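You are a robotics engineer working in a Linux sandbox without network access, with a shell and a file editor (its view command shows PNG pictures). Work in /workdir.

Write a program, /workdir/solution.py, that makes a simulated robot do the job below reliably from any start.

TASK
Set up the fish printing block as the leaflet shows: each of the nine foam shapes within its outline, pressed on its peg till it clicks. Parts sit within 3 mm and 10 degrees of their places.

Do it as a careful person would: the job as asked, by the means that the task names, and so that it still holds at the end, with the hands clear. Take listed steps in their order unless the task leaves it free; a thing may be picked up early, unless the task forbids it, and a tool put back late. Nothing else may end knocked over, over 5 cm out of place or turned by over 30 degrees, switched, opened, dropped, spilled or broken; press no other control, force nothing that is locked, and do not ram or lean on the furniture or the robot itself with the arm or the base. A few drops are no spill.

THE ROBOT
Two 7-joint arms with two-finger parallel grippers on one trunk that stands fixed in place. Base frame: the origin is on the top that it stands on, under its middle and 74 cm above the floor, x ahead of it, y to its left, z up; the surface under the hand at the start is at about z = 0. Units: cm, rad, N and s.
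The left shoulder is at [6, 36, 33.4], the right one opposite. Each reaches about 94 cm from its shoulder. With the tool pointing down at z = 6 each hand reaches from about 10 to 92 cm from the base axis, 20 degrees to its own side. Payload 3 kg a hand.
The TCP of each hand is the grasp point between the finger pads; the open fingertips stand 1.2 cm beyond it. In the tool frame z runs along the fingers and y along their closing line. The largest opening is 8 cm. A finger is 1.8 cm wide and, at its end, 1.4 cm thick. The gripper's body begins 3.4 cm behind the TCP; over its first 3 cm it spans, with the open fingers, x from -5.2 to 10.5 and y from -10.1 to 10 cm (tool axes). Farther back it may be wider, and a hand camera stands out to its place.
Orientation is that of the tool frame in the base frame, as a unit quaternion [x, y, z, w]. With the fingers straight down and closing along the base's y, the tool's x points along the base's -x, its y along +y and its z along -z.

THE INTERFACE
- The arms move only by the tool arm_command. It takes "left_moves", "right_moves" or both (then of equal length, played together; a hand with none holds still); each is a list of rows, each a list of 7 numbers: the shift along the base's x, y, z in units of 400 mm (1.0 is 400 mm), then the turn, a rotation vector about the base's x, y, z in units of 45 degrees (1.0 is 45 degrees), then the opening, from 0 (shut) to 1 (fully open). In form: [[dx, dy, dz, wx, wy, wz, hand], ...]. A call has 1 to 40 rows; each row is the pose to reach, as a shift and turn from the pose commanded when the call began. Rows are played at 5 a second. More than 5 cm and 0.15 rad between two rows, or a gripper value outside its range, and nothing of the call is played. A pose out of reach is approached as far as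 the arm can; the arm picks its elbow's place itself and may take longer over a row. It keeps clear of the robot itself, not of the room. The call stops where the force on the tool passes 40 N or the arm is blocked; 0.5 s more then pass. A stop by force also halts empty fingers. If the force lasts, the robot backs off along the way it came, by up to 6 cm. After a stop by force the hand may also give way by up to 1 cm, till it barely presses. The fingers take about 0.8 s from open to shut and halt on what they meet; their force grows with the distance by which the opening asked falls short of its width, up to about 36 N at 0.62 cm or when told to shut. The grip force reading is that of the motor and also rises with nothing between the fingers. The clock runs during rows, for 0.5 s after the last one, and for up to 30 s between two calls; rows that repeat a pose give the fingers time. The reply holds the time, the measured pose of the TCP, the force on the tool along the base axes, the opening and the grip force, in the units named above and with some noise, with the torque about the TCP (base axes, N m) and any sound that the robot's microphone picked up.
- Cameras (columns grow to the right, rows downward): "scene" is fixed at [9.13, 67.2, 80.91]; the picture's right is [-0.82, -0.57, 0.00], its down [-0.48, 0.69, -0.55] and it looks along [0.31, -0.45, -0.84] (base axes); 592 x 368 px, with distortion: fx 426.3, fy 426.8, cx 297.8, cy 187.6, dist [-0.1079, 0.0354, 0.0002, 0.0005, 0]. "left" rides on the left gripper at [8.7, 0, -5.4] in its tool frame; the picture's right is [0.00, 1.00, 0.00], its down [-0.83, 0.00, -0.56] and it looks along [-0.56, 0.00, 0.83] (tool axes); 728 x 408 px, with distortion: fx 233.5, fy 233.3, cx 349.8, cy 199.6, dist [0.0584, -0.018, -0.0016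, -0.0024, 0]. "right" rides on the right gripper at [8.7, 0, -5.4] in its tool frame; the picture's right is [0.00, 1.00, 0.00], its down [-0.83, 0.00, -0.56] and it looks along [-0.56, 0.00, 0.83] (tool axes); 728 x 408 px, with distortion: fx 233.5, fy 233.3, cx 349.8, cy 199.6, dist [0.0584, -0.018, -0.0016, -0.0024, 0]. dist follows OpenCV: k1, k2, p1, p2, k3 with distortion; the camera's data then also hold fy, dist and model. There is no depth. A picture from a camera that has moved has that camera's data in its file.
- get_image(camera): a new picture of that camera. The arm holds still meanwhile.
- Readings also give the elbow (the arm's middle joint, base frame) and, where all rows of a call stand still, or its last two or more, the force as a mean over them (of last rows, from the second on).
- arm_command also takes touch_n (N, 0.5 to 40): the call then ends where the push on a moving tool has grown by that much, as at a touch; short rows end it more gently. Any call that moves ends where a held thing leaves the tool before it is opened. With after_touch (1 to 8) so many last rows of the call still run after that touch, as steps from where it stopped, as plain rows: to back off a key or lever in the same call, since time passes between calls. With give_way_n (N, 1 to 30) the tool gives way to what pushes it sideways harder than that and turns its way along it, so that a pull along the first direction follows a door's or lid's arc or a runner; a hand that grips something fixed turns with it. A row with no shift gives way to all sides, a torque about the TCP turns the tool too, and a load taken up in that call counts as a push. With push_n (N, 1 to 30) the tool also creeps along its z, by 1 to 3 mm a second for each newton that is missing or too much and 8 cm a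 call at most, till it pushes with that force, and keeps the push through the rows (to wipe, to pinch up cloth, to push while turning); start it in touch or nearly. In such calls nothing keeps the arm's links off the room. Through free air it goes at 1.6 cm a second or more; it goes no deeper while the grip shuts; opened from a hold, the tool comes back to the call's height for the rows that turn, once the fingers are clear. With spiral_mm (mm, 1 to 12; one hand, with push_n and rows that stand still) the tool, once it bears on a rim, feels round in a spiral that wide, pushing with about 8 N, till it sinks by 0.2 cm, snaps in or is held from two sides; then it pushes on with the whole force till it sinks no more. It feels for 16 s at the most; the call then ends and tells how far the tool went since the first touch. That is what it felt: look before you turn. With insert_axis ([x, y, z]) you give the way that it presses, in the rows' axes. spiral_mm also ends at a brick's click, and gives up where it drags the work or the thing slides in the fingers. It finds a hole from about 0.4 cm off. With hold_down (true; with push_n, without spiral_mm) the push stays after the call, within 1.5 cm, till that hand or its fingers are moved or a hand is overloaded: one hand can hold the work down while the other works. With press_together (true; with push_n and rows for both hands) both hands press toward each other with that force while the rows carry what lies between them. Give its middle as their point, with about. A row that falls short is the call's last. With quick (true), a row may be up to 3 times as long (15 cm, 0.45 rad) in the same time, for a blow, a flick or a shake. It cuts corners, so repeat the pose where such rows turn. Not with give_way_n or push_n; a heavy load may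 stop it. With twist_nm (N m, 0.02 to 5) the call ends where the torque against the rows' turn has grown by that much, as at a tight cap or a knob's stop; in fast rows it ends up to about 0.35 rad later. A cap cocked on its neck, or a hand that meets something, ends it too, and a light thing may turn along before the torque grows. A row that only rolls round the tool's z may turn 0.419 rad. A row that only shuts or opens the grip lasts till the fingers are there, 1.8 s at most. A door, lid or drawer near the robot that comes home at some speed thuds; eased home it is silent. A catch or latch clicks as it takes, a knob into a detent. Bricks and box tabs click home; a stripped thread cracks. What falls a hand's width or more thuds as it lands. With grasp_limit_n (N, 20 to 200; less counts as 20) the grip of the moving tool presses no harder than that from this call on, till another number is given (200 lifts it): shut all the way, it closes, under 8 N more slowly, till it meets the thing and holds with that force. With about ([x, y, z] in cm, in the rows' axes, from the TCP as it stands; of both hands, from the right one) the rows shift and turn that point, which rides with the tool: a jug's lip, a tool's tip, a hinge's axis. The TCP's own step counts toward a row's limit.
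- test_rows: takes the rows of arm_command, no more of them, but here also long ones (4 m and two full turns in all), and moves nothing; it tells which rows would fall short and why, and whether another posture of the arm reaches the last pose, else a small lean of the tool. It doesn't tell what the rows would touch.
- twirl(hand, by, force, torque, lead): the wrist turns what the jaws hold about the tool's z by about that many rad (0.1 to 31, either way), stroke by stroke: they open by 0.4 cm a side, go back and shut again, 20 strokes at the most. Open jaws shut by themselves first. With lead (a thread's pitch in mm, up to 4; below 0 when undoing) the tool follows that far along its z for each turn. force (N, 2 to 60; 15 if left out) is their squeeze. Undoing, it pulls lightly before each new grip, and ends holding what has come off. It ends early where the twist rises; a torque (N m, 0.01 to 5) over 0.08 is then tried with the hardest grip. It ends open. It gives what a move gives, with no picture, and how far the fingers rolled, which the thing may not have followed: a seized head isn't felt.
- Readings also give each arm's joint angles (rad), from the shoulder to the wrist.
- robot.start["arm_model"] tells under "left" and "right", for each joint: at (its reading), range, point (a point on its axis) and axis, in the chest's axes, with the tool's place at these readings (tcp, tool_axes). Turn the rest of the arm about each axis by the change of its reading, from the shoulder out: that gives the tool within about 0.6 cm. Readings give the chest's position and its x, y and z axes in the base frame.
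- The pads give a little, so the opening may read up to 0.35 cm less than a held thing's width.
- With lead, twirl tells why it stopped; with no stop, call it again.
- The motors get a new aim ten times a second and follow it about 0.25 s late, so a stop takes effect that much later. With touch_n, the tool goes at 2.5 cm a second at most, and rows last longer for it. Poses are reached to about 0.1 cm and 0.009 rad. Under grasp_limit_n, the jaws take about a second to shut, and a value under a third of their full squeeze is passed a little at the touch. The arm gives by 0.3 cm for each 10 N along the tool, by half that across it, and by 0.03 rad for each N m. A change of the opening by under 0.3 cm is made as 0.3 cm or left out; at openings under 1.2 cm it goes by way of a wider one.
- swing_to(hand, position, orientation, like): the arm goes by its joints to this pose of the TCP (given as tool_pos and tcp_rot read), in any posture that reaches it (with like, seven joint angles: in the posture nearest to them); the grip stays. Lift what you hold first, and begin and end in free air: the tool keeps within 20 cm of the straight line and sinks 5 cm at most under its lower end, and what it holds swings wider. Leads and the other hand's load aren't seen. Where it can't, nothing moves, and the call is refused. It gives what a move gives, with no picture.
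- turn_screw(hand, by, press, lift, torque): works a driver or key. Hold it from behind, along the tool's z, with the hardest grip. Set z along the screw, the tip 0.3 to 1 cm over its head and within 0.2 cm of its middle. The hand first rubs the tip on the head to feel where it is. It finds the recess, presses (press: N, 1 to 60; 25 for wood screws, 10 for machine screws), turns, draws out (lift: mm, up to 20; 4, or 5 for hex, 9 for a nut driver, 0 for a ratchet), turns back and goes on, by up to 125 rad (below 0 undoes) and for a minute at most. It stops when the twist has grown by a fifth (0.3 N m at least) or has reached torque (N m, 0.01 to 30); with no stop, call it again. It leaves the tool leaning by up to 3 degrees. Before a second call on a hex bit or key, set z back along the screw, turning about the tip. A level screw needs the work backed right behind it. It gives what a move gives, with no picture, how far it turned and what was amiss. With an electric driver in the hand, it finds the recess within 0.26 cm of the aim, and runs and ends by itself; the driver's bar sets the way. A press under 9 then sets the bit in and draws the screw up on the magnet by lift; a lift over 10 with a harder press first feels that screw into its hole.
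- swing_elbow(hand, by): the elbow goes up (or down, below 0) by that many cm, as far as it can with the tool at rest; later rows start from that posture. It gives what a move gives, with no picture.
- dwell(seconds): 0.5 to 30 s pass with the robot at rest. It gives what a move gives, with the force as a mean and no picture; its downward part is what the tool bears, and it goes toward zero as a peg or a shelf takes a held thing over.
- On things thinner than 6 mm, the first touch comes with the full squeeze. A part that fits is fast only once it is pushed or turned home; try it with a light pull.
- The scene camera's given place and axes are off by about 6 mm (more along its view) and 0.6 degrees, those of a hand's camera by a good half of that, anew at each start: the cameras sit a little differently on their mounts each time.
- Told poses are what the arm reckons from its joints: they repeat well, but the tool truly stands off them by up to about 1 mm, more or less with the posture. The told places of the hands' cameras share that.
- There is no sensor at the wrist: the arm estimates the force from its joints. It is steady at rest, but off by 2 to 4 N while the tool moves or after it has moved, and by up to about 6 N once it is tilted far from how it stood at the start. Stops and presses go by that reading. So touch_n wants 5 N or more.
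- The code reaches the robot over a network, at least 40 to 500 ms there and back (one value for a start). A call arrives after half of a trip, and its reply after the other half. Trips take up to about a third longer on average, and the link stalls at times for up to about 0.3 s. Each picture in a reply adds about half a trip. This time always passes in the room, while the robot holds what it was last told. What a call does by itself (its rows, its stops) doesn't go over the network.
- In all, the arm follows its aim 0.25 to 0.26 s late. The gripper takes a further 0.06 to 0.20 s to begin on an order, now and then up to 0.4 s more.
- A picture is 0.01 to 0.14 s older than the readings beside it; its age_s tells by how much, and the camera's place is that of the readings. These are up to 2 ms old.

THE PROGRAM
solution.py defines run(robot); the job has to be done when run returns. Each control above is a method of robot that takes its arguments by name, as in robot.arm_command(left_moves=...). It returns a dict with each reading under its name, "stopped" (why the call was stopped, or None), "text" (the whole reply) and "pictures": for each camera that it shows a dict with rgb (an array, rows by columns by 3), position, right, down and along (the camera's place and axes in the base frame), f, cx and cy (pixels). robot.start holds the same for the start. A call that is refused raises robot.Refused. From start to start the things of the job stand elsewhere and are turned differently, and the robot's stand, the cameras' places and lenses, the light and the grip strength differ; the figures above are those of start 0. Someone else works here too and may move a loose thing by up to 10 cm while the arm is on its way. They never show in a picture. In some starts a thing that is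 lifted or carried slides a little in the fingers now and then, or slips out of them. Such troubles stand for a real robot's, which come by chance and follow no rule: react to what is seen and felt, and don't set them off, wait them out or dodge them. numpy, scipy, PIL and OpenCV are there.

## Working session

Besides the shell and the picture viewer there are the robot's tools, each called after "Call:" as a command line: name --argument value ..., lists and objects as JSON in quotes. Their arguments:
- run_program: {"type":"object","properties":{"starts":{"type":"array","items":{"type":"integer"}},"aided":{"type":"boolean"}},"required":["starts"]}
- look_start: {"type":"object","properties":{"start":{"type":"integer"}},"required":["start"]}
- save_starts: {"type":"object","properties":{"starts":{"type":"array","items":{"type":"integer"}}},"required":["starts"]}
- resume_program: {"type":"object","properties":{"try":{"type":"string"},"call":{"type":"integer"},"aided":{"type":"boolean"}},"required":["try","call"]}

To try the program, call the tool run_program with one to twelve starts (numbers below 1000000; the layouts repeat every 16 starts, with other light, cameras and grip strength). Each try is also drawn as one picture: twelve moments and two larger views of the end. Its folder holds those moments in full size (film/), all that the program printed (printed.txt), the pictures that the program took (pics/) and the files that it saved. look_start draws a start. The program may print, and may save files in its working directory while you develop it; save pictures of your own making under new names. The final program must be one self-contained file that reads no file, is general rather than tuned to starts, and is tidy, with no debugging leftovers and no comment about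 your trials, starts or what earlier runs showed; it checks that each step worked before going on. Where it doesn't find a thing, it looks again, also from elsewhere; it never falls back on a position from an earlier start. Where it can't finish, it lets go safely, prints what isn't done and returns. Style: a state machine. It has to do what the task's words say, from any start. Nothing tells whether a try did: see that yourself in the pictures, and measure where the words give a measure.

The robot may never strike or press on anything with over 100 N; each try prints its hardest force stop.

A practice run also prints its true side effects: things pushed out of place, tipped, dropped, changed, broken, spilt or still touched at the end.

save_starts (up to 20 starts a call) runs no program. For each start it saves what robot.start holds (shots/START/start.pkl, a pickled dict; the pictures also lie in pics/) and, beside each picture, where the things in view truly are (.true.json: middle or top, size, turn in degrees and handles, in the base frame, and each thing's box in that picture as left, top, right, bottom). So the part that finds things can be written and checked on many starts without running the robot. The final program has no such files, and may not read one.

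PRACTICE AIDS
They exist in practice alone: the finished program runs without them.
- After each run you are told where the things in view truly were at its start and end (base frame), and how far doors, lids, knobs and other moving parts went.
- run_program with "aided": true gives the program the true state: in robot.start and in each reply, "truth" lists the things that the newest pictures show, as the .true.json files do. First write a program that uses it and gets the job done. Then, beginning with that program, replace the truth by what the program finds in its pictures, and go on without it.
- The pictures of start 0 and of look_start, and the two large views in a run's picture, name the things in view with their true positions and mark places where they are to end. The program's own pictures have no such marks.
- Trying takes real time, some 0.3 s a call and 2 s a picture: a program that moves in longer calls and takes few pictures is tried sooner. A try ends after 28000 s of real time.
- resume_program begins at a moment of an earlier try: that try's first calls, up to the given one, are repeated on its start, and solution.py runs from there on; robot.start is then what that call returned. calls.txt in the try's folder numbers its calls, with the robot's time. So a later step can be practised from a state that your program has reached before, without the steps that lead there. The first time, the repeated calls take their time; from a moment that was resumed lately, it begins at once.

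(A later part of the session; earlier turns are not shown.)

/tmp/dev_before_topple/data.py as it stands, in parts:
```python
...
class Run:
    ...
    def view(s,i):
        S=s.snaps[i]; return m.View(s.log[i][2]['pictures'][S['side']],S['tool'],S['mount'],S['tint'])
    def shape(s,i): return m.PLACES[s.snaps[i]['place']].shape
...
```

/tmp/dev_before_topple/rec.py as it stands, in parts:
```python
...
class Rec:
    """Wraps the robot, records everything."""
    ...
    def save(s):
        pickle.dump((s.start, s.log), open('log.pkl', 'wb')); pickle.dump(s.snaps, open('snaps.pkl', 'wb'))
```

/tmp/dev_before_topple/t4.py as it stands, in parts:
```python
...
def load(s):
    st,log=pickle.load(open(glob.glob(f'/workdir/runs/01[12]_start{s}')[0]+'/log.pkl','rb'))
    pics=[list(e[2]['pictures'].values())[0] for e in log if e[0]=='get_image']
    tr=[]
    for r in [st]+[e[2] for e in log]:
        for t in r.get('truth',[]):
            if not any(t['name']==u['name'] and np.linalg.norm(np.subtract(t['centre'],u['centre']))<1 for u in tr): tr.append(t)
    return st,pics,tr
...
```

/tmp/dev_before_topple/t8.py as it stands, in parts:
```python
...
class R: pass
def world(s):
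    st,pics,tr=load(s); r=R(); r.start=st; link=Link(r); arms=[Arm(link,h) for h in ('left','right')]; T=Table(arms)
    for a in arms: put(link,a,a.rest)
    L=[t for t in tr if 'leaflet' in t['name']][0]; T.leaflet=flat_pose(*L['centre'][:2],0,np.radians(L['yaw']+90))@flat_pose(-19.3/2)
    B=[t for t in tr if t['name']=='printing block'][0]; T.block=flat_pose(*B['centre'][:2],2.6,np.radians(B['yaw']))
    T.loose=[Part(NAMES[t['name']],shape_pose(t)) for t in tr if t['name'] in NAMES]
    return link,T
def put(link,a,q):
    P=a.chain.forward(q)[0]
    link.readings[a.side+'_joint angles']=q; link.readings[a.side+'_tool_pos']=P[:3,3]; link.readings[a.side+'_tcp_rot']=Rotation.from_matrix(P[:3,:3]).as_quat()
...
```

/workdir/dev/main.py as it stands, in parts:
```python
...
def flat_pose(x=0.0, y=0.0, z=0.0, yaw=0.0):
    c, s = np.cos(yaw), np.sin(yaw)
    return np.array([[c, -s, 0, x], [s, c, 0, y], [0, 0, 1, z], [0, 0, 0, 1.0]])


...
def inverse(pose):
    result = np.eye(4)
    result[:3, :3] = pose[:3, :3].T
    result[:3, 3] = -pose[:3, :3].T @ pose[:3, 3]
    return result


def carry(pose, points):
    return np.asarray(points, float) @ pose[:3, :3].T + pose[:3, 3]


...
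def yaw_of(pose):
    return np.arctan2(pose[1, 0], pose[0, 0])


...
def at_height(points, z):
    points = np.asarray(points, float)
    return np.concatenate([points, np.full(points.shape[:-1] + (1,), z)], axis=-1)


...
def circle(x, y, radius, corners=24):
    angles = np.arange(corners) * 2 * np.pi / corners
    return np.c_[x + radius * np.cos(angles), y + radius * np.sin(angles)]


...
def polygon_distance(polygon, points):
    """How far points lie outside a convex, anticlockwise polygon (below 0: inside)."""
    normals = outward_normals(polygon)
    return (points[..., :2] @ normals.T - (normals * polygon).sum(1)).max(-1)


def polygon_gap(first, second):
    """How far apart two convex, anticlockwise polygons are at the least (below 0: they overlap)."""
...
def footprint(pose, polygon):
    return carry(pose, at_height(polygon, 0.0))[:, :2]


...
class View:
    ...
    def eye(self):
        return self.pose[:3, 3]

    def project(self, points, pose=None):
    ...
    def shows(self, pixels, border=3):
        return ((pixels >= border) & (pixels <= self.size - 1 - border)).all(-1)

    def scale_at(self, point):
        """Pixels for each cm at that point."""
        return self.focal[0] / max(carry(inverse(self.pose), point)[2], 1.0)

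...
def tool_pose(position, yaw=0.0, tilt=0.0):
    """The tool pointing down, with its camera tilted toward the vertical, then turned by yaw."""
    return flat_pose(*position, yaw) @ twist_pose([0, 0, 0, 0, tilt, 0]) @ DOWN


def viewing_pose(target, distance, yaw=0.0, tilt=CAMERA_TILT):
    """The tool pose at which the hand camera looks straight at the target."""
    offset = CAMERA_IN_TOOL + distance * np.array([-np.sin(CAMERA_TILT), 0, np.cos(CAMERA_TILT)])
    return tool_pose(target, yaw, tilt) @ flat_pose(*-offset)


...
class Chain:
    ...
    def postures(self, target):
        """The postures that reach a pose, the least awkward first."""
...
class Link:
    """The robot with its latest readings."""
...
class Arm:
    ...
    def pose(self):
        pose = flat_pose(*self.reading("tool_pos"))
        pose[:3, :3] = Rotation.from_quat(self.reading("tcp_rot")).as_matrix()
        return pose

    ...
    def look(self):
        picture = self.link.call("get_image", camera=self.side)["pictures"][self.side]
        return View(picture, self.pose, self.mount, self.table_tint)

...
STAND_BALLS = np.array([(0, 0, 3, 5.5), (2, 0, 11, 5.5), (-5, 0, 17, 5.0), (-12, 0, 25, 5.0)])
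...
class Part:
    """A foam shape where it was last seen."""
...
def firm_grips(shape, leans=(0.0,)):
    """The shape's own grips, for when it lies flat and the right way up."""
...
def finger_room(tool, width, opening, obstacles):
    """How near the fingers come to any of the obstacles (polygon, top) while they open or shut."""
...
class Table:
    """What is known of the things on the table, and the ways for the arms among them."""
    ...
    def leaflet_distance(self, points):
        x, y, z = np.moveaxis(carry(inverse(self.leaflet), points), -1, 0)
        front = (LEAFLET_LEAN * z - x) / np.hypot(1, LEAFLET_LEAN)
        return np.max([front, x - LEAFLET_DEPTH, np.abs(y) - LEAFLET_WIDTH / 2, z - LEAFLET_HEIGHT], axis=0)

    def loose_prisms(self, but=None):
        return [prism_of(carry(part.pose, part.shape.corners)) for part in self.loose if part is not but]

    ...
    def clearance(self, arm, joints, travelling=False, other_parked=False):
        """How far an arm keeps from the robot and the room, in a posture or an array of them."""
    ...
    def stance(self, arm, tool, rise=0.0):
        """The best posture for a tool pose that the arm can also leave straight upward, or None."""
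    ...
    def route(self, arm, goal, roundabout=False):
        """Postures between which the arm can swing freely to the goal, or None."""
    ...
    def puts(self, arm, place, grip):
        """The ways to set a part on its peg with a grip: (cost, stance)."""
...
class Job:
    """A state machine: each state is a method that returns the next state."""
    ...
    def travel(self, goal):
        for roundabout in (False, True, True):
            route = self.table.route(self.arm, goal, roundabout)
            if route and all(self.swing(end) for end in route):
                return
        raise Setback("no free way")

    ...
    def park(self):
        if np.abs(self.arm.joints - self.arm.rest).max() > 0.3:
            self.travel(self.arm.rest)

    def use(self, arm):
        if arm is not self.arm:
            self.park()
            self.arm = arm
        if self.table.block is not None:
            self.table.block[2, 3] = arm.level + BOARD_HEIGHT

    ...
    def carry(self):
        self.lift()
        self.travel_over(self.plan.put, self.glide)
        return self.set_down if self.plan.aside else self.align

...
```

```bash
cd /workdir/dev; cat > w2.py <<'EOF'
from t8 import *
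import pickle
start,log=pickle.load(open('/workdir/runs/021_start53/log.pkl','rb')); snaps=pickle.load(open('/workdir/runs/021_start53/snaps.pkl','rb'))
r=R(); r.start=start; link=Link(r); arms=[Arm(link,h) for h in ('left','right')]; T=Table(arms)
for a in arms: put(link,a,a.rest)
sn=[s for s in snaps.values() if s['place']==7][0]
T.block=sn['block']; T.leaflet=sn['leaflet']; T.covered=[PLACES[i] for i in sn['covered']]; T.loose=[Part(SHAPES[i],p,s) for i,p,s in sn['loose']]
print(T.block[:3,3],[ (a.chain.shoulder) for a in arms])
for pl in PLACES[7:]:
  print('peg',(T.block@pl.pose)[:3,3])
  neighbours = [(footprint(T.block, o.outline), T.block[2, 3] + THICKNESS) for o in T.covered]
  for a in arms:
    grip=firm_grips(BUBBLE)[0]
    for turn in BUBBLE.turns:
        tool=T.block@pl.pose@flat_pose(z=RELEASE_HEIGHT,yaw=turn)@grip.tool
        room = finger_room(tool, grip.width, grip.width + RELEASE_OPENING, neighbours)
        P=a.chain.postures(tool)
        c=T.clearance(a,P,other_parked=True) if len(P) else np.array([-99])
        print(a.side,round(np.degrees(yaw_of(tool@DOWN))),'room %.2f'%room,len(P),'clear %.2f'%c.max(),T.stance(a,tool,PUT_HOVER) is not None)
EOF
python w2.py | head -80; cat v2.py; grep -n "block moved\|block found" ../runs/021_start53/notes.txt | head -5
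```

```text
[21.471  4.969  2.628] [array([ 6.01, 36.  , 33.4 ]), array([  6.01, -36.  ,  33.4 ])]
peg [10.697  1.157  2.628]
left -55 room 1.43 8 clear -1.72 False
left -35 room 2.35 8 clear -0.61 False
left -15 room 3.00 7 clear -2.20 False
left 5 room 2.72 6 clear -3.98 False
left 25 room 2.14 6 clear -2.62 False
left 45 room 1.19 8 clear -0.83 False
left 65 room 0.67 7 clear -1.36 False
left 85 room 0.75 6 clear -2.81 False
left 105 room 0.81 6 clear -3.06 False
left 125 room 1.43 7 clear -1.72 False
left 145 room 2.35 8 clear -0.61 False
left 165 room 3.00 8 clear -0.40 False
left -175 room 2.72 6 clear -0.65 False
left -155 room 2.14 6 clear -0.49 False
left -135 room 1.19 7 clear -0.41 False
left -115 room 0.67 6 clear -1.36 False
left -95 room 0.75 6 clear -2.81 False
left -75 room 0.81 6 clear -3.06 False
right -55 room 1.43 5 clear -1.72 False
right -35 room 2.35 4 clear -0.60 False
right -15 room 3.00 3 clear -2.20 False
right 5 room 2.72 4 clear -3.98 False
right 25 room 2.14 6 clear -2.62 False
right 45 room 1.19 6 clear -0.83 False
right 65 room 0.67 6 clear -1.36 False
right 85 room 0.75 6 clear -2.81 False
right 105 room 0.81 6 clear -3.06 False
right 125 room 1.43 6 clear -1.72 False
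right 145 room 2.35 6 clear -0.60 False
right 165 room 3.00 6 clear -0.40 False
right -175 room 2.72 6 clear -0.65 False
right -155 room 2.14 6 clear -0.49 False
right -135 room 1.19 6 clear -0.41 False
right -115 room 0.67 4 clear -1.36 False
right -95 room 0.75 3 clear -2.81 False
right -75 room 0.81 3 clear -3.06 False
peg [11.754  5.208  2.628]
left -55 room 2.65 8 clear -2.23 False
left -35 room 3.00 9 clear -1.07 False
left -15 room 3.00 9 clear 0.28 False
left 5 room 2.16 9 clear -1.56 False
left 25 room 1.63 9 clear -2.92 False
left 45 room 1.49 10 clear -2.06 False
left 65 room 1.54 10 clear -0.25 False
left 85 room 1.55 9 clear -0.56 False
left 105 room 1.97 9 clear -2.08 False
left 125 room 2.65 9 clear -2.23 False
left 145 room 3.00 10 clear -1.07 False
left 165 room 3.00 8 clear 0.60 False
left -175 room 2.16 6 clear 0.81 True
left -155 room 1.63 7 clear 0.51 True
left -135 room 1.49 9 clear 0.68 True
left -115 room 1.54 9 clear 0.84 True
left -95 room 1.55 7 clear -0.56 False
left -75 room 1.97 6 clear -2.08 False
right -55 room 2.65 5 clear -2.23 False
right -35 room 3.00 5 clear -1.07 False
right -15 room 3.00 9 clear 0.28 False
right 5 room 2.16 11 clear -1.56 False
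right 25 room 1.63 13 clear -2.92 False
right 45 room 1.49 13 clear -2.06 False
right 65 room 1.54 13 clear -0.25 False
right 85 room 1.55 13 clear -0.56 False
right 105 room 1.97 13 clear -2.08 False
right 125 room 2.65 13 clear -2.23 False
right 145 room 3.00 13 clear -1.07 False
right 165 room 3.00 13 clear 0.60 True
right -175 room 2.16 13 clear 0.81 True
right -155 room 1.63 13 clear 0.51 True
right -135 room 1.49 13 clear 0.68 True
right -115 room 1.54 11 clear 0.85 True
right -95 room 1.55 10 clear -0.56 False
right -75 room 1.97 5 clear -2.08 False
from data import *
import sys
R=Run(sys.argv[1])
for i in range(int(sys.argv[2]),int(sys.argv[3])+1):
    n,k,r=R.log[i]
    if isinstance(r,str): print(i,'REFUSED',k); continue
    if n=='get_image':
        S=R.snaps[i]; sh=R.shape(i) if S['place'] is not None else None; t=R.truth(i,sh) if sh else None; b=R.truth(i)
        print(i,'pic',S['state'],t and (t['centre'],t['yaw'],t['tilt']),'block',b and (b['centre'],b['yaw']),'est',S['block'][:3,3],np.degrees(m.yaw_of(S['block'])).round(1)); continue
    h=k.get('hand') or ('left' if 'left_moves' in k else 'right')
    print(i,n[:5],h[0],len(k.get(h+'_moves',[])),r['t'],r[h+'_tool_pos'],'F',r[h+'_ft_force'],'op',r[h+'_opening'],'q',np.array(r[h+'_joint angles']), (r['stopped'] or '')[:90], r.get('heard',''))
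16:  45.2 s  block found [-5.63 -1.37 -0.02]
45: 135.2 s  block found [-0.04  0.01  0.01]
74: 206.2 s  block found [ 0.11 -0.02 -0.01]
95: 249.5 s  block moved [-0.08 -0.01 -0.  ]
100: 258.9 s  block moved [0.02 0.01 0.01]
```

View /workdir/runs/021_start53/film.png

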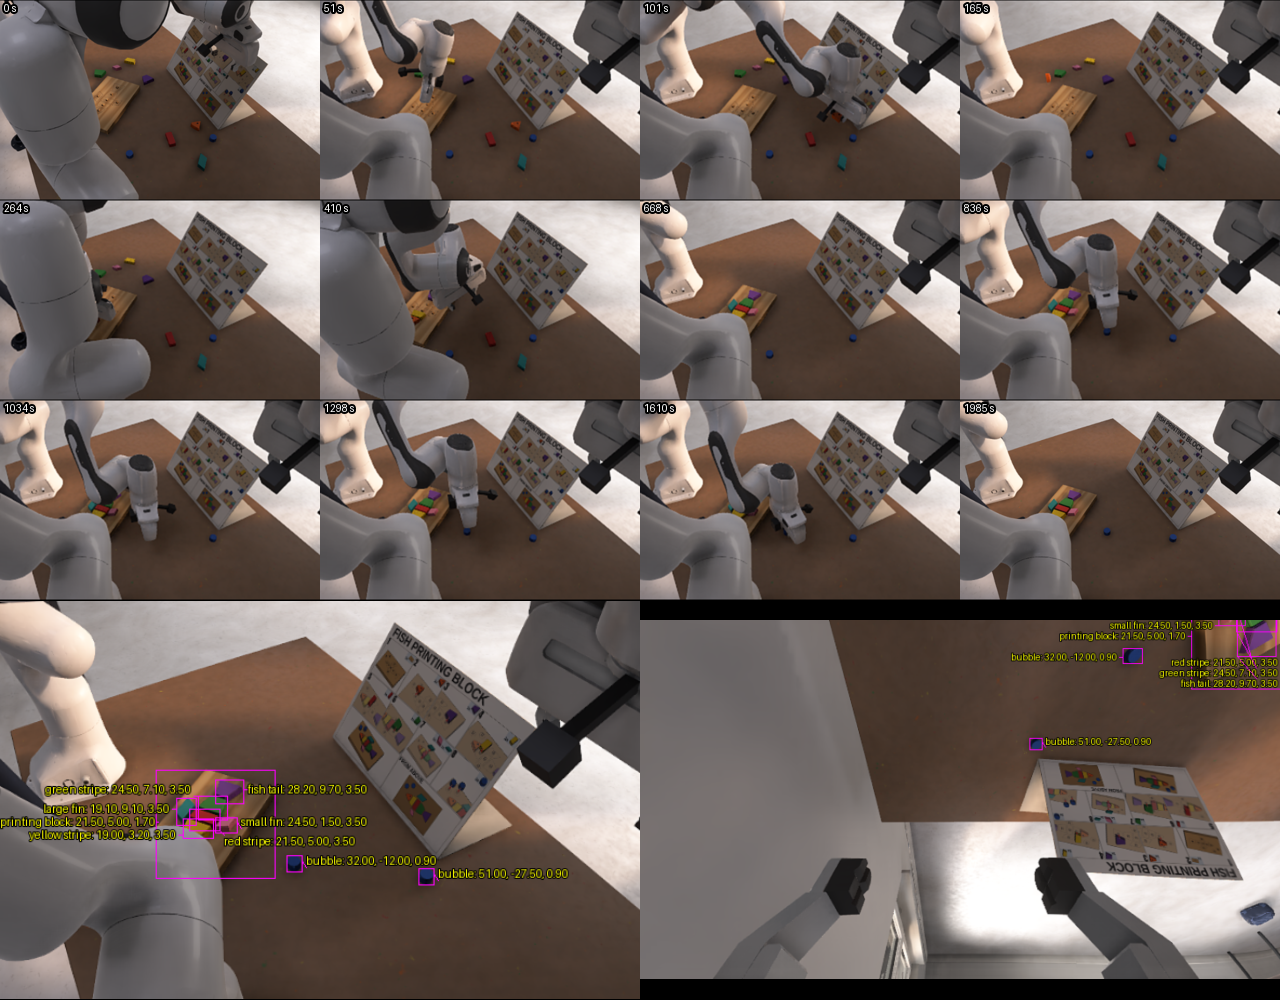

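```bash
cd /workdir/dev; cat > w3.py <<'EOF'
from data import *
import sys
R=Run('021_start53')
best=[]
for i,s in R.snaps.items():
    if s is None: continue
    v=R.view(i)
    p=v.project(m.STAND_BALLS[:,:3]); loc=m.carry(m.inverse(v.pose),m.STAND_BALLS[:,:3])
    n=(v.shows(p,20)&(loc[:,2]>3)).sum()
    if n>=2: best.append((i,n,s['state'],v.eye.round()))
print(best[:30])
EOF
cat data.py | head -40; python w3.py
```

```text
import pickle,numpy as np,sys,glob,cv2,os
np.set_printoptions(precision=2,suppress=True,linewidth=200)
sys.path.insert(0,'/workdir/dev')
import main as m
from replay import crop,dots,sheet
NAMES={'fish head':m.HEAD,'fish tail':m.TAIL,'yellow stripe':m.YELLOW,'red stripe':m.RED,'green stripe':m.GREEN,'small fin':m.SMALL_FIN,'large fin':m.LARGE_FIN,'bubble':m.BUBBLE}
class Run:
    def __init__(s,name):
        s.dir=glob.glob(f'/workdir/runs/{name}')[0]; s.name=s.dir.split('/')[-1]
        s.start,s.log=pickle.load(open(s.dir+'/log.pkl','rb')); s.snaps=pickle.load(open(s.dir+'/snaps.pkl','rb'))
    def view(s,i):
        S=s.snaps[i]; return m.View(s.log[i][2]['pictures'][S['side']],S['tool'],S['mount'],S['tint'])
    def shape(s,i): return m.PLACES[s.snaps[i]['place']].shape
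    def truth(s,i,shape=None,near=None):
        ts=[t for t in s.log[i][2].get('truth',[]) if (NAMES.get(t['name']) is shape if shape else t['name']=='printing block')]
        near=s.snaps[i]['tool'][:3,3] if near is None else near
        return min(ts,key=lambda t:np.linalg.norm(t['centre']-near),default=None)
    def holds(s):
        out=[]
        for i,S in s.snaps.items():
            if S['held'] is None or S['opening']<1: continue
            if S['state']=='grasp': out.append([])
            if out: out[-1].append(i)
        return out
def mid(sh): return np.r_[(sh.outline.max(0)+sh.outline.min(0))/2,0.85]
def tw(p): return np.r_[p[:3,3],np.degrees(m.turn_of(p))]
[(6, np.int64(2), 'survey', array([ 28., -18.,  48.])), (12, np.int64(2), 'survey', array([28., 18., 48.])), (68, np.int64(2), 'locate', array([21.,  5., 41.])), (103, np.int64(2), 'locate', array([22.,  5., 40.])), (162, np.int64(2), 'locate', array([22.,  5., 40.])), (346, np.int64(2), 'check_seat', array([18., 18., 16.]))]
```

```bash
cd /workdir/dev; cat > w3.py <<'EOF'
from data import *
R=Run('021_start53'); ims=[]
for i in (6,12,68,346):
    v=R.view(i); im=np.uint8(np.clip(v.rgb*1.3,0,255))[:,:,::-1].copy()
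    for b in m.STAND_BALLS:
        p=v.project(b[:3]); cv2.circle(im,tuple(int(x) for x in p),int(v.scale_at(b[:3])*(b[3]-1)),(0,255,255),1)
    ims.append(cv2.rotate(im,cv2.ROTATE_180))
cv2.imwrite('/workdir/pics/a.png',np.vstack([np.hstack(ims[:2]),np.hstack(ims[2:])]))
EOF
python w3.py
```

```text
(no output)
```

View /workdir/pics/a.png

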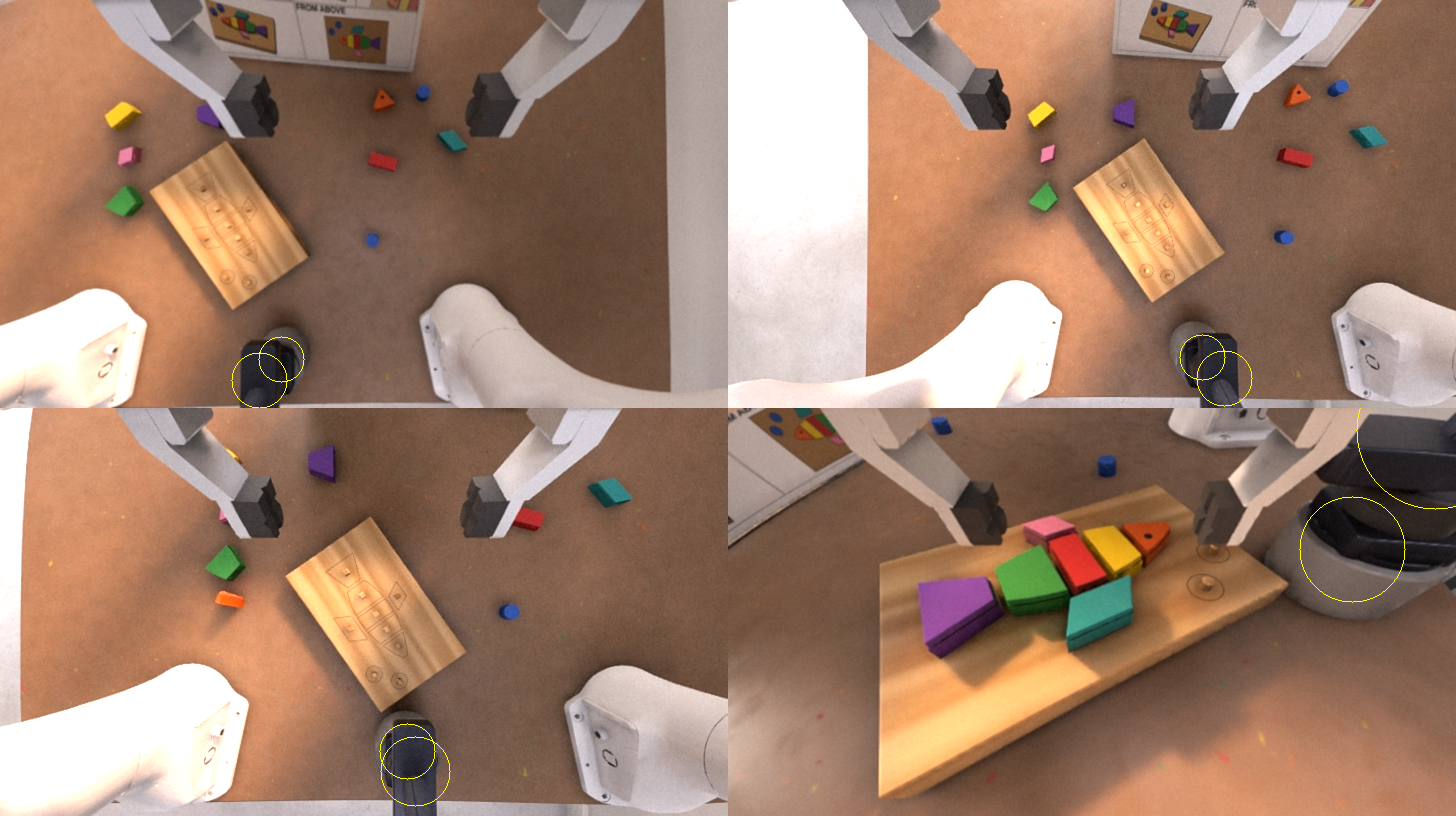

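```bash
cd /workdir/dev; cat > w4.py <<'EOF'
from t8 import *
rng=np.random.default_rng(int(sys.argv[1])); n=bad0=bad1=0
for trial in range(int(sys.argv[2])):
    s=16+trial%16; link,T=world(s); B=T.block.copy()
    for _ in range(500):
        d=rng.uniform(4,10); t=rng.uniform(0,6.283); T.block=flat_pose(d*np.cos(t),d*np.sin(t))@B
        poly=footprint(T.block,BOARD)
        if polygon_distance(poly,np.array([0,0.]))<6 or min(polygon_distance(poly,np.array([6,y])) for y in(36.,-36.))<9: continue
        if T.leaflet_distance(at_height(poly,0)).min()<0.3: continue
        if min(polygon_gap(poly,o) for o,_ in T.loose_prisms())>0.0: break
    else: continue
    T.loose=[]; n+=1; out=[]
    for pl in PLACES:
        def best(leans): return min((c for a in T.arms for g in firm_grips(pl.shape,leans) for c,_ in T.puts(a,pl,g)),default=np.inf)
        c0=best((0.0,))
        if c0>6: out.append((pl.shape.name,(T.block@pl.pose)[:2,3].round(),round(c0,1),round(best((-.3,.3)),1)))
        T.covered.append(pl)
    bad0+=any(o[2]==np.inf for o in out); bad1+=any(o[2]==np.inf and o[3]==np.inf for o in out)
    if out: print(s,T.block[:2,3].round(),out,flush=True)
print('n',n,'bad',bad0,'with lean',bad1)
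EOF
for i in 1 2; do timeout 550 python w4.py $i 160 > /tmp/w4_$i.txt 2>&1 & done; wait; cat /tmp/w4_?.txt | sed 's/np.float64//g; s/array//g' | cut -c1-200
```

```text
25 [ 17. -14.] [('bubble', ([ 7., -8.]), inf, (0.6))]
16 [21.  2.] [('bubble', ([10., -0.]), inf, (6.5)), ('bubble', ([12.,  3.]), (7.8), (0.5))]
17 [16. -6.] [('green stripe', ([16., -2.]), inf, inf), ('large fin', ([11., -6.]), inf, inf)]
31 [ 17. -10.] [('bubble', ([  9., -18.]), inf, (0.3))]
21 [22.  7.] [('bubble', ([11.,  3.]), inf, (0.8))]
31 [ 19. -16.] [('head', ([ 16., -22.]), inf, (0.8)), ('bubble', ([ 11., -24.]), inf, inf), ('bubble', ([ 10., -20.]), inf, (1.1))]
23 [20. -0.] [('tail', ([12., -1.]), inf, (4.1))]
31 [ 18. -13.] [('bubble', ([ 10., -21.]), inf, (0.9))]
21 [20. 10.] [('bubble', ([9., 6.]), inf, (0.6))]
31 [ 18. -17.] [('head', ([ 15., -22.]), inf, (0.8)), ('bubble', ([ 10., -25.]), inf, inf), ('bubble', ([  9., -21.]), inf, (1.2))]
23 [21.  4.] [('tail', ([13.,  3.]), inf, (0.7))]
25 [ 19. -13.] [('bubble', ([ 9., -8.]), (6.8), (0.4))]
17 [17. -0.] [('yellow stripe', ([17., -3.]), inf, (4.2)), ('red stripe', ([17., -0.]), inf, inf), ('green stripe', ([17.,  3.]), inf, inf), ('large fin', ([12., -0.]), inf, inf)]
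21 [18. 16.] [('large fin', ([15., 20.]), inf, inf)]
31 [15. -6.] [('yellow stripe', ([14., -9.]), inf, inf), ('red stripe', ([15., -6.]), inf, inf), ('green stripe', ([17., -3.]), inf, inf), ('large fin', ([11., -4.]), inf, inf)]
17 [18.  0.] [('green stripe', ([18.,  4.]), (6.6), inf)]
31 [ 22. -17.] [('bubble', ([ 14., -25.]), inf, (1.7)), ('bubble', ([ 14., -21.]), inf, (0.9))]
n 160 bad 15 with lean 6
21 [22.  4.] [('bubble', ([11., -0.]), inf, (0.9))]
31 [16. -4.] [('yellow stripe', ([15., -6.]), inf, inf), ('red stripe', ([16., -4.]), inf, (7.5)), ('large fin', ([12., -1.]), inf, inf), ('bubble', ([ 8., -8.]), inf, (0.7))]
17 [15. -3.] [('yellow stripe', ([15., -6.]), inf, (4.4)), ('red stripe', ([15., -3.]), inf, inf), ('green stripe', ([14.,  1.]), inf, inf), ('large fin', ([10., -3.]), inf, inf)]
16 [21.  6.] [('bubble', ([10.,  3.]), inf, (1.9))]
31 [13. -6.] [('yellow stripe', ([12., -9.]), inf, inf), ('red stripe', ([13., -6.]), inf, inf), ('green stripe', ([15., -3.]), inf, inf), ('large fin', ([10., -4.]), inf, inf)]
16 [22.  8.] [('bubble', ([10.,  5.]), (7.4), (0.6))]
21 [20. 16.] [('large fin', ([17., 20.]), (6.9), inf)]
23 [20.  4.] [('tail', ([12.,  3.]), inf, (2.2))]
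31 [ 23. -18.] [('bubble', ([ 15., -26.]), inf, (1.1)), ('bubble', ([ 14., -22.]), inf, (1.1))]
31 [19. -2.] [('large fin', ([15.,  0.]), inf, inf)]
21 [20. 11.] [('bubble', ([10.,  7.]), (6.5), (0.4))]
31 [ 26. -15.] [('bubble', ([ 18., -23.]), inf, (0.3))]
31 [15. -6.] [('yellow stripe', ([14., -8.]), inf, inf), ('red stripe', ([15., -6.]), inf, inf), ('green stripe', ([17., -2.]), inf, inf), ('large fin', ([11., -3.]), inf, inf)]
23 [21. -1.] [('tail', ([12., -2.]), inf, (1.7))]
16 [20.  5.] [('bubble', ([9., 2.]), inf, inf)]
20 [17. -4.] [('red stripe', ([17., -4.]), inf, (3.7)), ('green stripe', ([15., -7.]), inf, inf), ('small fin', ([12., -2.]), inf, inf)]
31 [19. -2.] [('large fin', ([16.,  1.]), inf, inf)]
n 160 bad 14 with lean 8
```

```bash
cd /workdir/dev; cat > w5.py <<'EOF'
import pickle,glob,numpy as np
np.set_printoptions(precision=1,suppress=True)
for d in sorted(glob.glob('/workdir/runs/0[12]*')):
    try: start,log=pickle.load(open(d+'/log.pkl','rb'))
    except Exception: continue
    if 'truth' not in start: print(d[-12:],'unaided'); continue
    last={}; ev=[]; lastt={}
    for i,(n,k,r) in enumerate([(0,0,start)]+log):
        if isinstance(r,str) or (i and n!='get_image'): continue
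        hands=[np.array(r[h+'_tool_pos']) for h in('left','right')]
        for t in r.get('truth',[]):
            if t['name']=='bubble': continue
            c=np.array(t['centre']); nm=t['name']
            if nm in last and np.linalg.norm(c-last[nm][0])>1.0 and abs(c[2]-last[nm][0][2])<0.1 and (nm.startswith('printing') or (c[2]<1 and np.linalg.norm(c-last[nm][0])<10.5)):
                ev.append(f"{nm[-9:]}@{r['t']:.0f} {(c-last[nm][0])[:2]} {t['yaw']-last[nm][1]:.0f}")
            last[nm]=(c,t['yaw'])
    print(d[-12:],'%.0f'%r['t'] if not isinstance(r,str) else '',ev[:4])
EOF
python w5.py
```

```text
Traceback (most recent call last):
  File "/workdir/dev/w5.py", line 10, in <module>
    hands=[np.array(r[h+'_tool_pos']) for h in('left','right')]
                    ~^^^^^^^^^^^^^^^
KeyError: 'left_tool_pos'
```

```bash
cd /workdir/dev; sed -i '/hands=/d' w5.py; sed -i "s/if isinstance(r,str) or (i and n!='get_image'): continue/if isinstance(r,str) or 't' not in r or (i and n!='get_image'): continue/" w5.py; sed -i "s/print(d\[-12:\],'%.0f'%r\['t'\] if not isinstance(r,str) else '',ev\[:4\])/print(d[-12:],ev[:4])/" w5.py; python w5.py
```

```text
s/010_start2 []
/011_start16 []
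/011_start17 []
/011_start18 []
/011_start19 []
/011_start20 []
/011_start21 []
/011_start22 []
/011_start23 []
/012_start24 []
/012_start25 []
/012_start26 []
/012_start27 []
/012_start28 []
/012_start29 []
/012_start30 []
/012_start31 []
s/013_start2 []
s/013_start3 []
s/015_start2 []
s/015_start3 []
s/015_start4 []
s/015_start5 []
s/016_start4 []
s/016_start5 []
/017_start10 []
/017_start15 []
s/017_start6 []
s/017_start7 []
s/017_start8 []
s/017_start9 []
/019_start34 []
/019_start35 []
/019_start36 []
/019_start37 []
/019_start38 []
/019_start39 []
/019_start40 []
/019_start41 []
/019_start43 []
/019_start44 []
/019_start45 []
/019_start46 []
/020_start41 []
/020_start50 []
/020_start51 []
/020_start52 []
/020_start53 []
/020_start54 []
/021_start50 []
/021_start51 []
/021_start53 []
```

```bash
cd /workdir/dev; python - <<'EOF'
import pickle
start,log=pickle.load(open('/workdir/runs/021_start53/log.pkl','rb'))
print(start.keys()); 
for i in (6,12,14): print(log[i][0],log[i][2].keys() if not isinstance(log[i][2],str) else '', str(log[i][2].get('truth'))[:400])
EOF
grep -H "block found" ../runs/*/notes.txt | awk '{print}' | sed 's#../runs/##; s#/notes.txt##' | python -c "
import sys,re
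for l in sys.stdin:
    v=[float(x) for x in re.findall(r'-?\d+\.\d*',l.split('[')[1])]
    if abs(v[0])+abs(v[1])>1: print(l.strip())"; grep -H "no longer where\|fingers shut to" ../runs/01[1-9]*/notes.txt | sed 's#../runs/##; s#/notes.txt##' | cut -c1-110
```

```text
dict_keys(['stopped', 'text', 't', 'left_tool_pos', 'left_tcp_rot', 'left_ft_force', 'left_ft_torque', 'left_opening', 'left_grip_force', 'left_joint angles', 'left_elbow', 'right_tool_pos', 'right_tcp_rot', 'right_ft_force', 'right_ft_torque', 'right_opening', 'right_grip_force', 'right_joint angles', 'right_elbow', 'chest position', 'chest axes', 'truth', 'pictures', 'arm_model'])
get_image dict_keys(['stopped', 'text', 'taken', 'truth', 'pictures']) [{'name': 'printing block', 'centre': [25.4, 9.5, 1.7], 'size': [27.0, 17.0, 3.4], 'yaw': 35.0, 'tilt': 0, 'foot_top_z': [0.0, 3.4]}, {'name': 'fish head', 'centre': [49.1, -19.2, 0.9], 'size': [3.5, 3.9, 1.7], 'yaw': -47.0, 'tilt': 0, 'foot_top_z': [0.0, 1.7]}, {'name': 'yellow stripe', 'centre': [46.4, 30.5, 0.9], 'size': [2.7, 5.4, 1.7], 'yaw': -140.0, 'tilt': 0, 'foot_top_z': [0.0, 1.7]}, {'na
get_image dict_keys(['stopped', 'text', 'taken', 'truth', 'pictures']) [{'name': 'printing block', 'centre': [25.4, 9.5, 1.7], 'size': [27.0, 17.0, 3.4], 'yaw': 35.0, 'tilt': 0, 'foot_top_z': [0.0, 3.4]}, {'name': 'fish head', 'centre': [49.1, -19.2, 0.9], 'size': [3.5, 3.9, 1.7], 'yaw': -47.0, 'tilt': 0, 'foot_top_z': [0.0, 1.7]}, {'name': 'yellow stripe', 'centre': [46.4, 30.5, 0.9], 'size': [2.7, 5.4, 1.7], 'yaw': -140.0, 'tilt': 0, 'foot_top_z': [0.0, 1.7]}, {'na
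get_image dict_keys(['stopped', 'text', 'taken', 'truth', 'pictures']) [{'name': 'printing block', 'centre': [25.4, 9.5, 1.7], 'size': [27.0, 17.0, 3.4], 'yaw': 35.0, 'tilt': 0, 'foot_top_z': [0.0, 3.4]}, {'name': 'fish head', 'centre': [49.1, -19.2, 0.9], 'size': [3.5, 3.9, 1.7], 'yaw': -47.0, 'tilt': 0, 'foot_top_z': [0.0, 1.7]}, {'name': 'yellow stripe', 'centre': [46.4, 30.5, 0.9], 'size': [2.7, 5.4, 1.7], 'yaw': -140.0, 'tilt': 0, 'foot_top_z': [0.0, 1.7]}, {'na
020_start50: 560.2 s  block found [-4.86  0.44 -0.05]
020_start52: 655.9 s  block found [-3.44 -0.64 -0.04]
020_start53: 578.1 s  block found [-2.72 -3.01 -0.02]
020_start53: 706.9 s  block found [9.12 3.44 0.03]
021_start53:  45.2 s  block found [-5.63 -1.37 -0.02]
019_start36: 207.1 s  Setback in grasp: the fingers shut to 0.0 cm, not 2.4
019_start37: 485.0 s  Setback in grasp: the fingers shut to 0.0 cm, not 2.6
019_start39: 211.2 s  Setback in grasp: the fingers shut to 0.0 cm, not 5.4
```

```bash
cd /workdir/dev; cat > w5.py <<'EOF'
import pickle,glob,numpy as np,sys
np.set_printoptions(precision=1,suppress=True)
for d in sorted(glob.glob('/workdir/runs/'+(sys.argv[1] if sys.argv[1:] else '0[12]*'))):
    try: start,log=pickle.load(open(d+'/log.pkl','rb'))
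    except Exception: continue
    if 'truth' not in start: print(d[-12:],'unaided'); continue
    last={}; ev=[]; T=0; left=0
    for i,(n,k,r) in enumerate([(0,0,start)]+log):
        if isinstance(r,str): continue
        T=r.get('t',T); left+='left the tool' in (r.get('stopped') or '')
        if i and n!='get_image': continue
        for t in r.get('truth',[]):
            if t['name']=='bubble': continue
            c=np.array(t['centre']); nm=t['name']
            if nm in last and np.linalg.norm(c-last[nm][0])>1.0 and abs(c[2]-last[nm][0][2])<0.1 and (nm.startswith('printing') or (c[2]<1 and np.linalg.norm(c-last[nm][0])<10.5)):
                ev.append(f"{nm[-9:]}@{T:.0f} {(c-last[nm][0])[:2]} {t['yaw']-last[nm][1]:.0f}")
            last[nm]=(c,t['yaw'])
    print(d[-11:],'%.0f'%T,'drops',left,ev[:4])
EOF
python w5.py
```

```text
/010_start2 186 drops 0 []
011_start16 23 drops 0 []
011_start17 26 drops 0 []
011_start18 21 drops 0 []
011_start19 22 drops 0 []
011_start20 21 drops 0 []
011_start21 22 drops 0 []
011_start22 22 drops 0 []
011_start23 21 drops 0 []
012_start24 20 drops 0 []
012_start25 25 drops 0 []
012_start26 22 drops 0 []
012_start27 21 drops 0 []
012_start28 21 drops 0 []
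012_start29 24 drops 0 []
012_start30 21 drops 0 []
012_start31 20 drops 0 []
/013_start2 268 drops 1 ['en stripe@242 [ 2.7 -2.1] 19']
/013_start3 242 drops 0 []
/015_start2 439 drops 1 []
/015_start3 530 drops 1 ['ed stripe@171 [4.7 3.9] -10']
/015_start4 321 drops 0 []
/015_start5 1777 drops 1 ['ing block@27 [-1.6 -9.7] -3']
/016_start4 450 drops 0 ['en stripe@221 [-3.9  1.5] 3']
/016_start5 508 drops 0 []
017_start10 550 drops 0 ['ow stripe@153 [6.3 3.7] 7']
017_start15 548 drops 0 ['ow stripe@186 [ 9.4 -4.5] -32']
/017_start6 588 drops 0 []
/017_start7 485 drops 0 []
/017_start8 444 drops 0 ['ed stripe@191 [ 0.2 10.1] -21']
/017_start9 449 drops 0 []
019_start34 600 drops 0 []
019_start35 347 drops 0 []
019_start36 505 drops 0 ['ed stripe@211 [-6.2 -2.8] -2']
019_start37 635 drops 2 []
019_start38 439 drops 0 []
019_start39 472 drops 0 ['en stripe@215 [ 6.  -6.8] -12']
019_start40 422 drops 0 ['ed stripe@198 [ 0.  10.1] -21']
019_start41 404 drops 0 []
019_start43 514 drops 0 []
019_start44 409 drops 0 []
019_start45 544 drops 0 ['ed stripe@263 [-7.9  1.8] -21']
019_start46 362 drops 0 []
020_start41 1600 drops 0 []
020_start50 1162 drops 0 ['fish head@976 [-1.5  0.1] 0']
020_start51 1732 drops 3 ['small fin@432 [ 0.  -1.4] 27', 'small fin@1304 [ 3.5 -1.8] -6']
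020_start52 856 drops 0 []
020_start53 762 drops 1 []
020_start54 1524 drops 0 ['fish head@89 [ 2.6 -2.8] 2', 'ed stripe@503 [-2.2 -5. ] -7']
021_start50 975 drops 0 ['ed stripe@368 [ 0.4 -8.4] 100']
021_start51 793 drops 2 ['fish head@69 [-3.5  2. ] 20']
021_start53 1984 drops 0 ['ing block@27 [-3.9 -4.5] 0', 'small fin@525 [ 2.4 -1.7] -19']
```

```bash
cd /workdir/dev; cat > w6.py <<'EOF'
from data import *
g=np.stack(np.meshgrid(np.arange(-14,12,.4),np.arange(-9,9,.4),np.arange(0.2,24,.4),indexing='ij'),-1); pts=g.reshape(-1,3)
for names in (['021_start53'],['015_start5'],['020_start53'],['020_start50'],['019_start39'],['019_start36'],['019_start35']):
    free=np.zeros(len(pts)); seen=np.zeros(len(pts)); nv=0
    for nm in names:
        R=Run(nm)
        for i,S in R.snaps.items():
            if S is None or S['tint'] is None or S['state'] in('survey',): continue
            cam=S['tool']@S['mount']; loc=m.carry(m.inverse(cam),[2,0,8.])
            if loc[2]<5 or abs(loc[0]/loc[2])>1.6 or abs(loc[1]/loc[2])>1.0: continue
            v=R.view(i); nv+=1
            p=v.project(pts); loc=m.carry(m.inverse(v.pose),pts); ok=v.shows(p,3)&(loc[:,2]>2)&((loc[:,0]**2+loc[:,1]**2)/loc[:,2]**2<3)
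            table=cv2.erode(np.uint8((np.abs(v.tint[...,0]-v.tint[...,1])<0.14)&(v.grey>np.median(v.grey)-0.7)),np.ones((3,3)))
            q=np.int32(np.round(p[ok])); free[np.flatnonzero(ok)]+=table[q[:,1],q[:,0]]; seen[ok]+=1
    occ=((free<1)&(seen>=2)).reshape(g.shape[:3])
    out=[]
    for z in (2,5,8,10,12,14,16,19):
        k=int(z/.4); xs=g[:,:,k][occ[:,:,k]]
        out.append('z%d x<%.1f y %.1f..%.1f'%(z,xs[:,0].max(),xs[xs[:,0]>-3][:,1].min(initial=9),xs[xs[:,0]>-3][:,1].max(initial=-9)) if len(xs) else 'z%d -'%z)
    print(names,nv,' | '.join(out))
EOF
python w6.py
```

```text
['021_start53'] 52 z2 x<11.6 y -5.8..7.0 | z5 x<6.4 y -5.0..8.6 | z8 x<10.4 y -5.8..8.6 | z10 x<11.6 y -9.0..8.6 | z12 x<11.6 y -9.0..8.6 | z14 x<11.6 y -9.0..8.6 | z16 x<11.6 y -9.0..8.6 | z19 x<11.6 y -9.0..8.6
['015_start5'] 3 z2 - | z5 - | z8 x<8.4 y -8.6..-3.8 | z10 x<11.6 y -7.4..-0.2 | z12 x<11.6 y -6.2..2.6 | z14 x<11.6 y -5.0..2.6 | z16 - | z19 -
['020_start53'] 13 z2 x<11.6 y -5.8..8.6 | z5 x<8.0 y -9.0..8.6 | z8 x<11.2 y -9.0..8.6 | z10 x<11.6 y -3.0..8.6 | z12 x<11.6 y -2.2..8.6 | z14 x<11.6 y -1.4..8.2 | z16 x<11.6 y -0.6..7.8 | z19 x<11.6 y 0.6..5.8
['020_start50'] 18 z2 x<6.8 y -5.0..6.2 | z5 x<7.2 y -9.0..8.6 | z8 x<11.2 y -9.0..8.6 | z10 x<11.6 y -9.0..8.6 | z12 x<11.6 y -9.0..7.8 | z14 x<11.6 y -9.0..-5.8 | z16 - | z19 -
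['019_start39'] 10 z2 x<11.6 y -5.4..8.6 | z5 x<10.0 y -9.0..6.2 | z8 x<11.2 y -9.0..8.6 | z10 x<11.6 y -7.4..8.6 | z12 x<11.6 y -6.6..8.6 | z14 x<11.6 y -6.2..8.2 | z16 x<11.6 y -5.4..5.0 | z19 -
['019_start36'] 17 z2 x<8.0 y -5.0..5.0 | z5 x<9.6 y -5.4..5.0 | z8 x<10.0 y -9.0..4.2 | z10 x<11.6 y -7.8..3.8 | z12 x<11.6 y -4.6..3.4 | z14 x<11.6 y -4.6..3.0 | z16 x<11.6 y -4.2..2.6 | z19 x<11.6 y -4.2..1.8
['019_start35'] 4 z2 x<7.6 y -5.4..8.6 | z5 x<11.6 y -9.0..8.6 | z8 x<11.6 y -7.0..8.6 | z10 x<11.6 y -8.2..-0.6 | z12 x<11.6 y -7.0..-2.2 | z14 - | z16 - | z19 -
```

```bash
cd /workdir/dev; cat > ../solution.py <<'EOF'
import sys, io, contextlib, re; sys.path.insert(0, '/workdir/dev')
import main as m, numpy as np
from rec import Rec
def run(robot):
    robot=Rec(robot,False); out=io.StringIO(); J=robot.job=m.Job(robot); res=[]
    with contextlib.redirect_stdout(out):
        st=J.clear_hands
        while st.__name__!='choose':
            J.state_name=st.__name__
            try: st=st()
            except m.Setback: st=J.recover
        J.state_name='stand'
        for a in J.arms[::-1]:
            J.use(a)
            for yaw in (-135,-90,-45,0,45,90,135,180):
                for tilt,d in ((-25,24),(0,26)):
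                    tool=m.viewing_pose(np.array([3,0,11.]),d,np.radians(yaw),np.radians(tilt)); s=J.table.stance(a,tool)
                    if s and s.cost<3.5 and J.table.route(a,s.joints):
                        try: J.travel(s.joints); a.look(); res.append((len(robot.log)-1,a.side[0],yaw,tilt))
                        except m.Setback as e: pass
                        break
        a=J.arm
        for yaw in (90,0):
            s=J.table.stance(a,m.tool_pose((24,0,12),np.radians(yaw)))
            J.travel(s.joints)
            rows=[[-x/40,0,-7/40,0,0,0,1] for x in np.arange(0,16,1.)]
            res.append(robot.test_rows(**{a.side+'_moves':rows})['text'][:500])
        J.park()
    robot.save(); print(*res,sep='\n')
EOF
```

```text
(no output)
```

Call:
run_program --starts '[50]' --aided true

```text
start 50: the program ran to its end; ended at 141 s after 109 calls; force stops 0; side effects: none; picture: runs/022_start50/film.png
truly, at the start (base frame, cm): printing block middle [38.1, 1.3, 1.7], turned -86.0 degrees; fish head middle [13.6, -13.1, 0.9], turned 134.0 degrees; yellow stripe middle [43.6, 26.0, 0.9], turned 52.0 degrees; red stripe middle [30.1, -19.9, 0.9], turned -128.0 degrees; green stripe middle [18.2, 0.5, 0.9], turned -174.0 degrees; fish tail middle [26.0, 31.8, 0.9], turned -116.0 degrees; large fin middle [45.5, -25.3, 0.9], turned -11.0 degrees; small fin middle [51.0, 35.2, 0.9], turned -49.0 degrees; bubble middle [24.5, -0.7, 0.9], turned -102.0 degrees; bubble middle [30.0, -26.5, 0.9], turned 25.0 degrees; printing block leaflet middle [66.6, 5.8, 13.3], turned -94.0 degrees
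truly, at the end (base frame, cm): printing block middle [38.1, 1.3, 1.7], turned -86.0 degrees; fish head middle [13.6, -13.1, 0.9], turned 134.0 degrees; yellow stripe middle [43.6, 26.0, 0.9], turned 52.0 degrees; red stripe middle [30.1, -19.9, 0.9], turned -128.0 degrees; green stripe middle [18.2, 0.5, 0.9], turned -174.0 degrees; fish tail middle [26.0, 31.8, 0.9], turned -116.0 degrees; large fin middle [45.5, -25.3, 0.9], turned -11.0 degrees; small fin middle [51.0, 35.2, 0.9], turned -49.0 degrees; bubble middle [24.5, -0.7, 0.9], turned -102.0 degrees; bubble middle [30.0, -26.5, 0.9], turned 25.0 degrees
(34, 'r', -135, -25)
(59, 'r', 90, -25)
(63, 'r', 135, 0)
(65, 'r', 180, -25)
(70, 'l', -135, 0)
(74, 'l', -90, -25)
(97, 'l', 135, -25)
(99, 'l', 180, -25)
left hand would fall short: row 12, 13, 14, 15, 16 (row 12: the arm would meet the robot's body; short by 0.4 cm and 0.0 rad; no clear posture reaches the last pose from here; it does with the tool turned by [-0.367, 0.367, 0.0] rad about the base axes)
left hand would fall short: row 13, 14, 15, 16 (row 13: the arm would meet the robot's body; short by 0.5 cm and 0.0 rad; no clear posture reaches the last pose from here; it does with the tool turned by [-0.367, 0.367, 0.0] rad about the base axes)
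```

```bash
cd /workdir/dev; cat > w3.py <<'EOF'
from data import *
R=Run('022_start50'); ims=[]
for i in (34,59,74,65):
    v=R.view(i); im=np.uint8(np.clip(v.rgb*1.4,0,255))[:,:,::-1].copy()
    for b in m.STAND_BALLS:
        p=v.project(b[:3]); cv2.circle(im,tuple(int(x) for x in p),int(v.scale_at(b[:3])*(b[3]-1)),(0,255,255),1)
    for x in (0,5,10):
        for z in (0,5,10,15,20): p=v.project(np.array([x,0,z*1.])); cv2.circle(im,tuple(int(x) for x in p),2,(0,0,255),-1)
    ims.append(cv2.rotate(im,cv2.ROTATE_180))
cv2.imwrite('/workdir/pics/a.png',np.vstack([np.hstack(ims[:2]),np.hstack(ims[2:])]))
EOF
python w3.py
```

```text
(no output)
```

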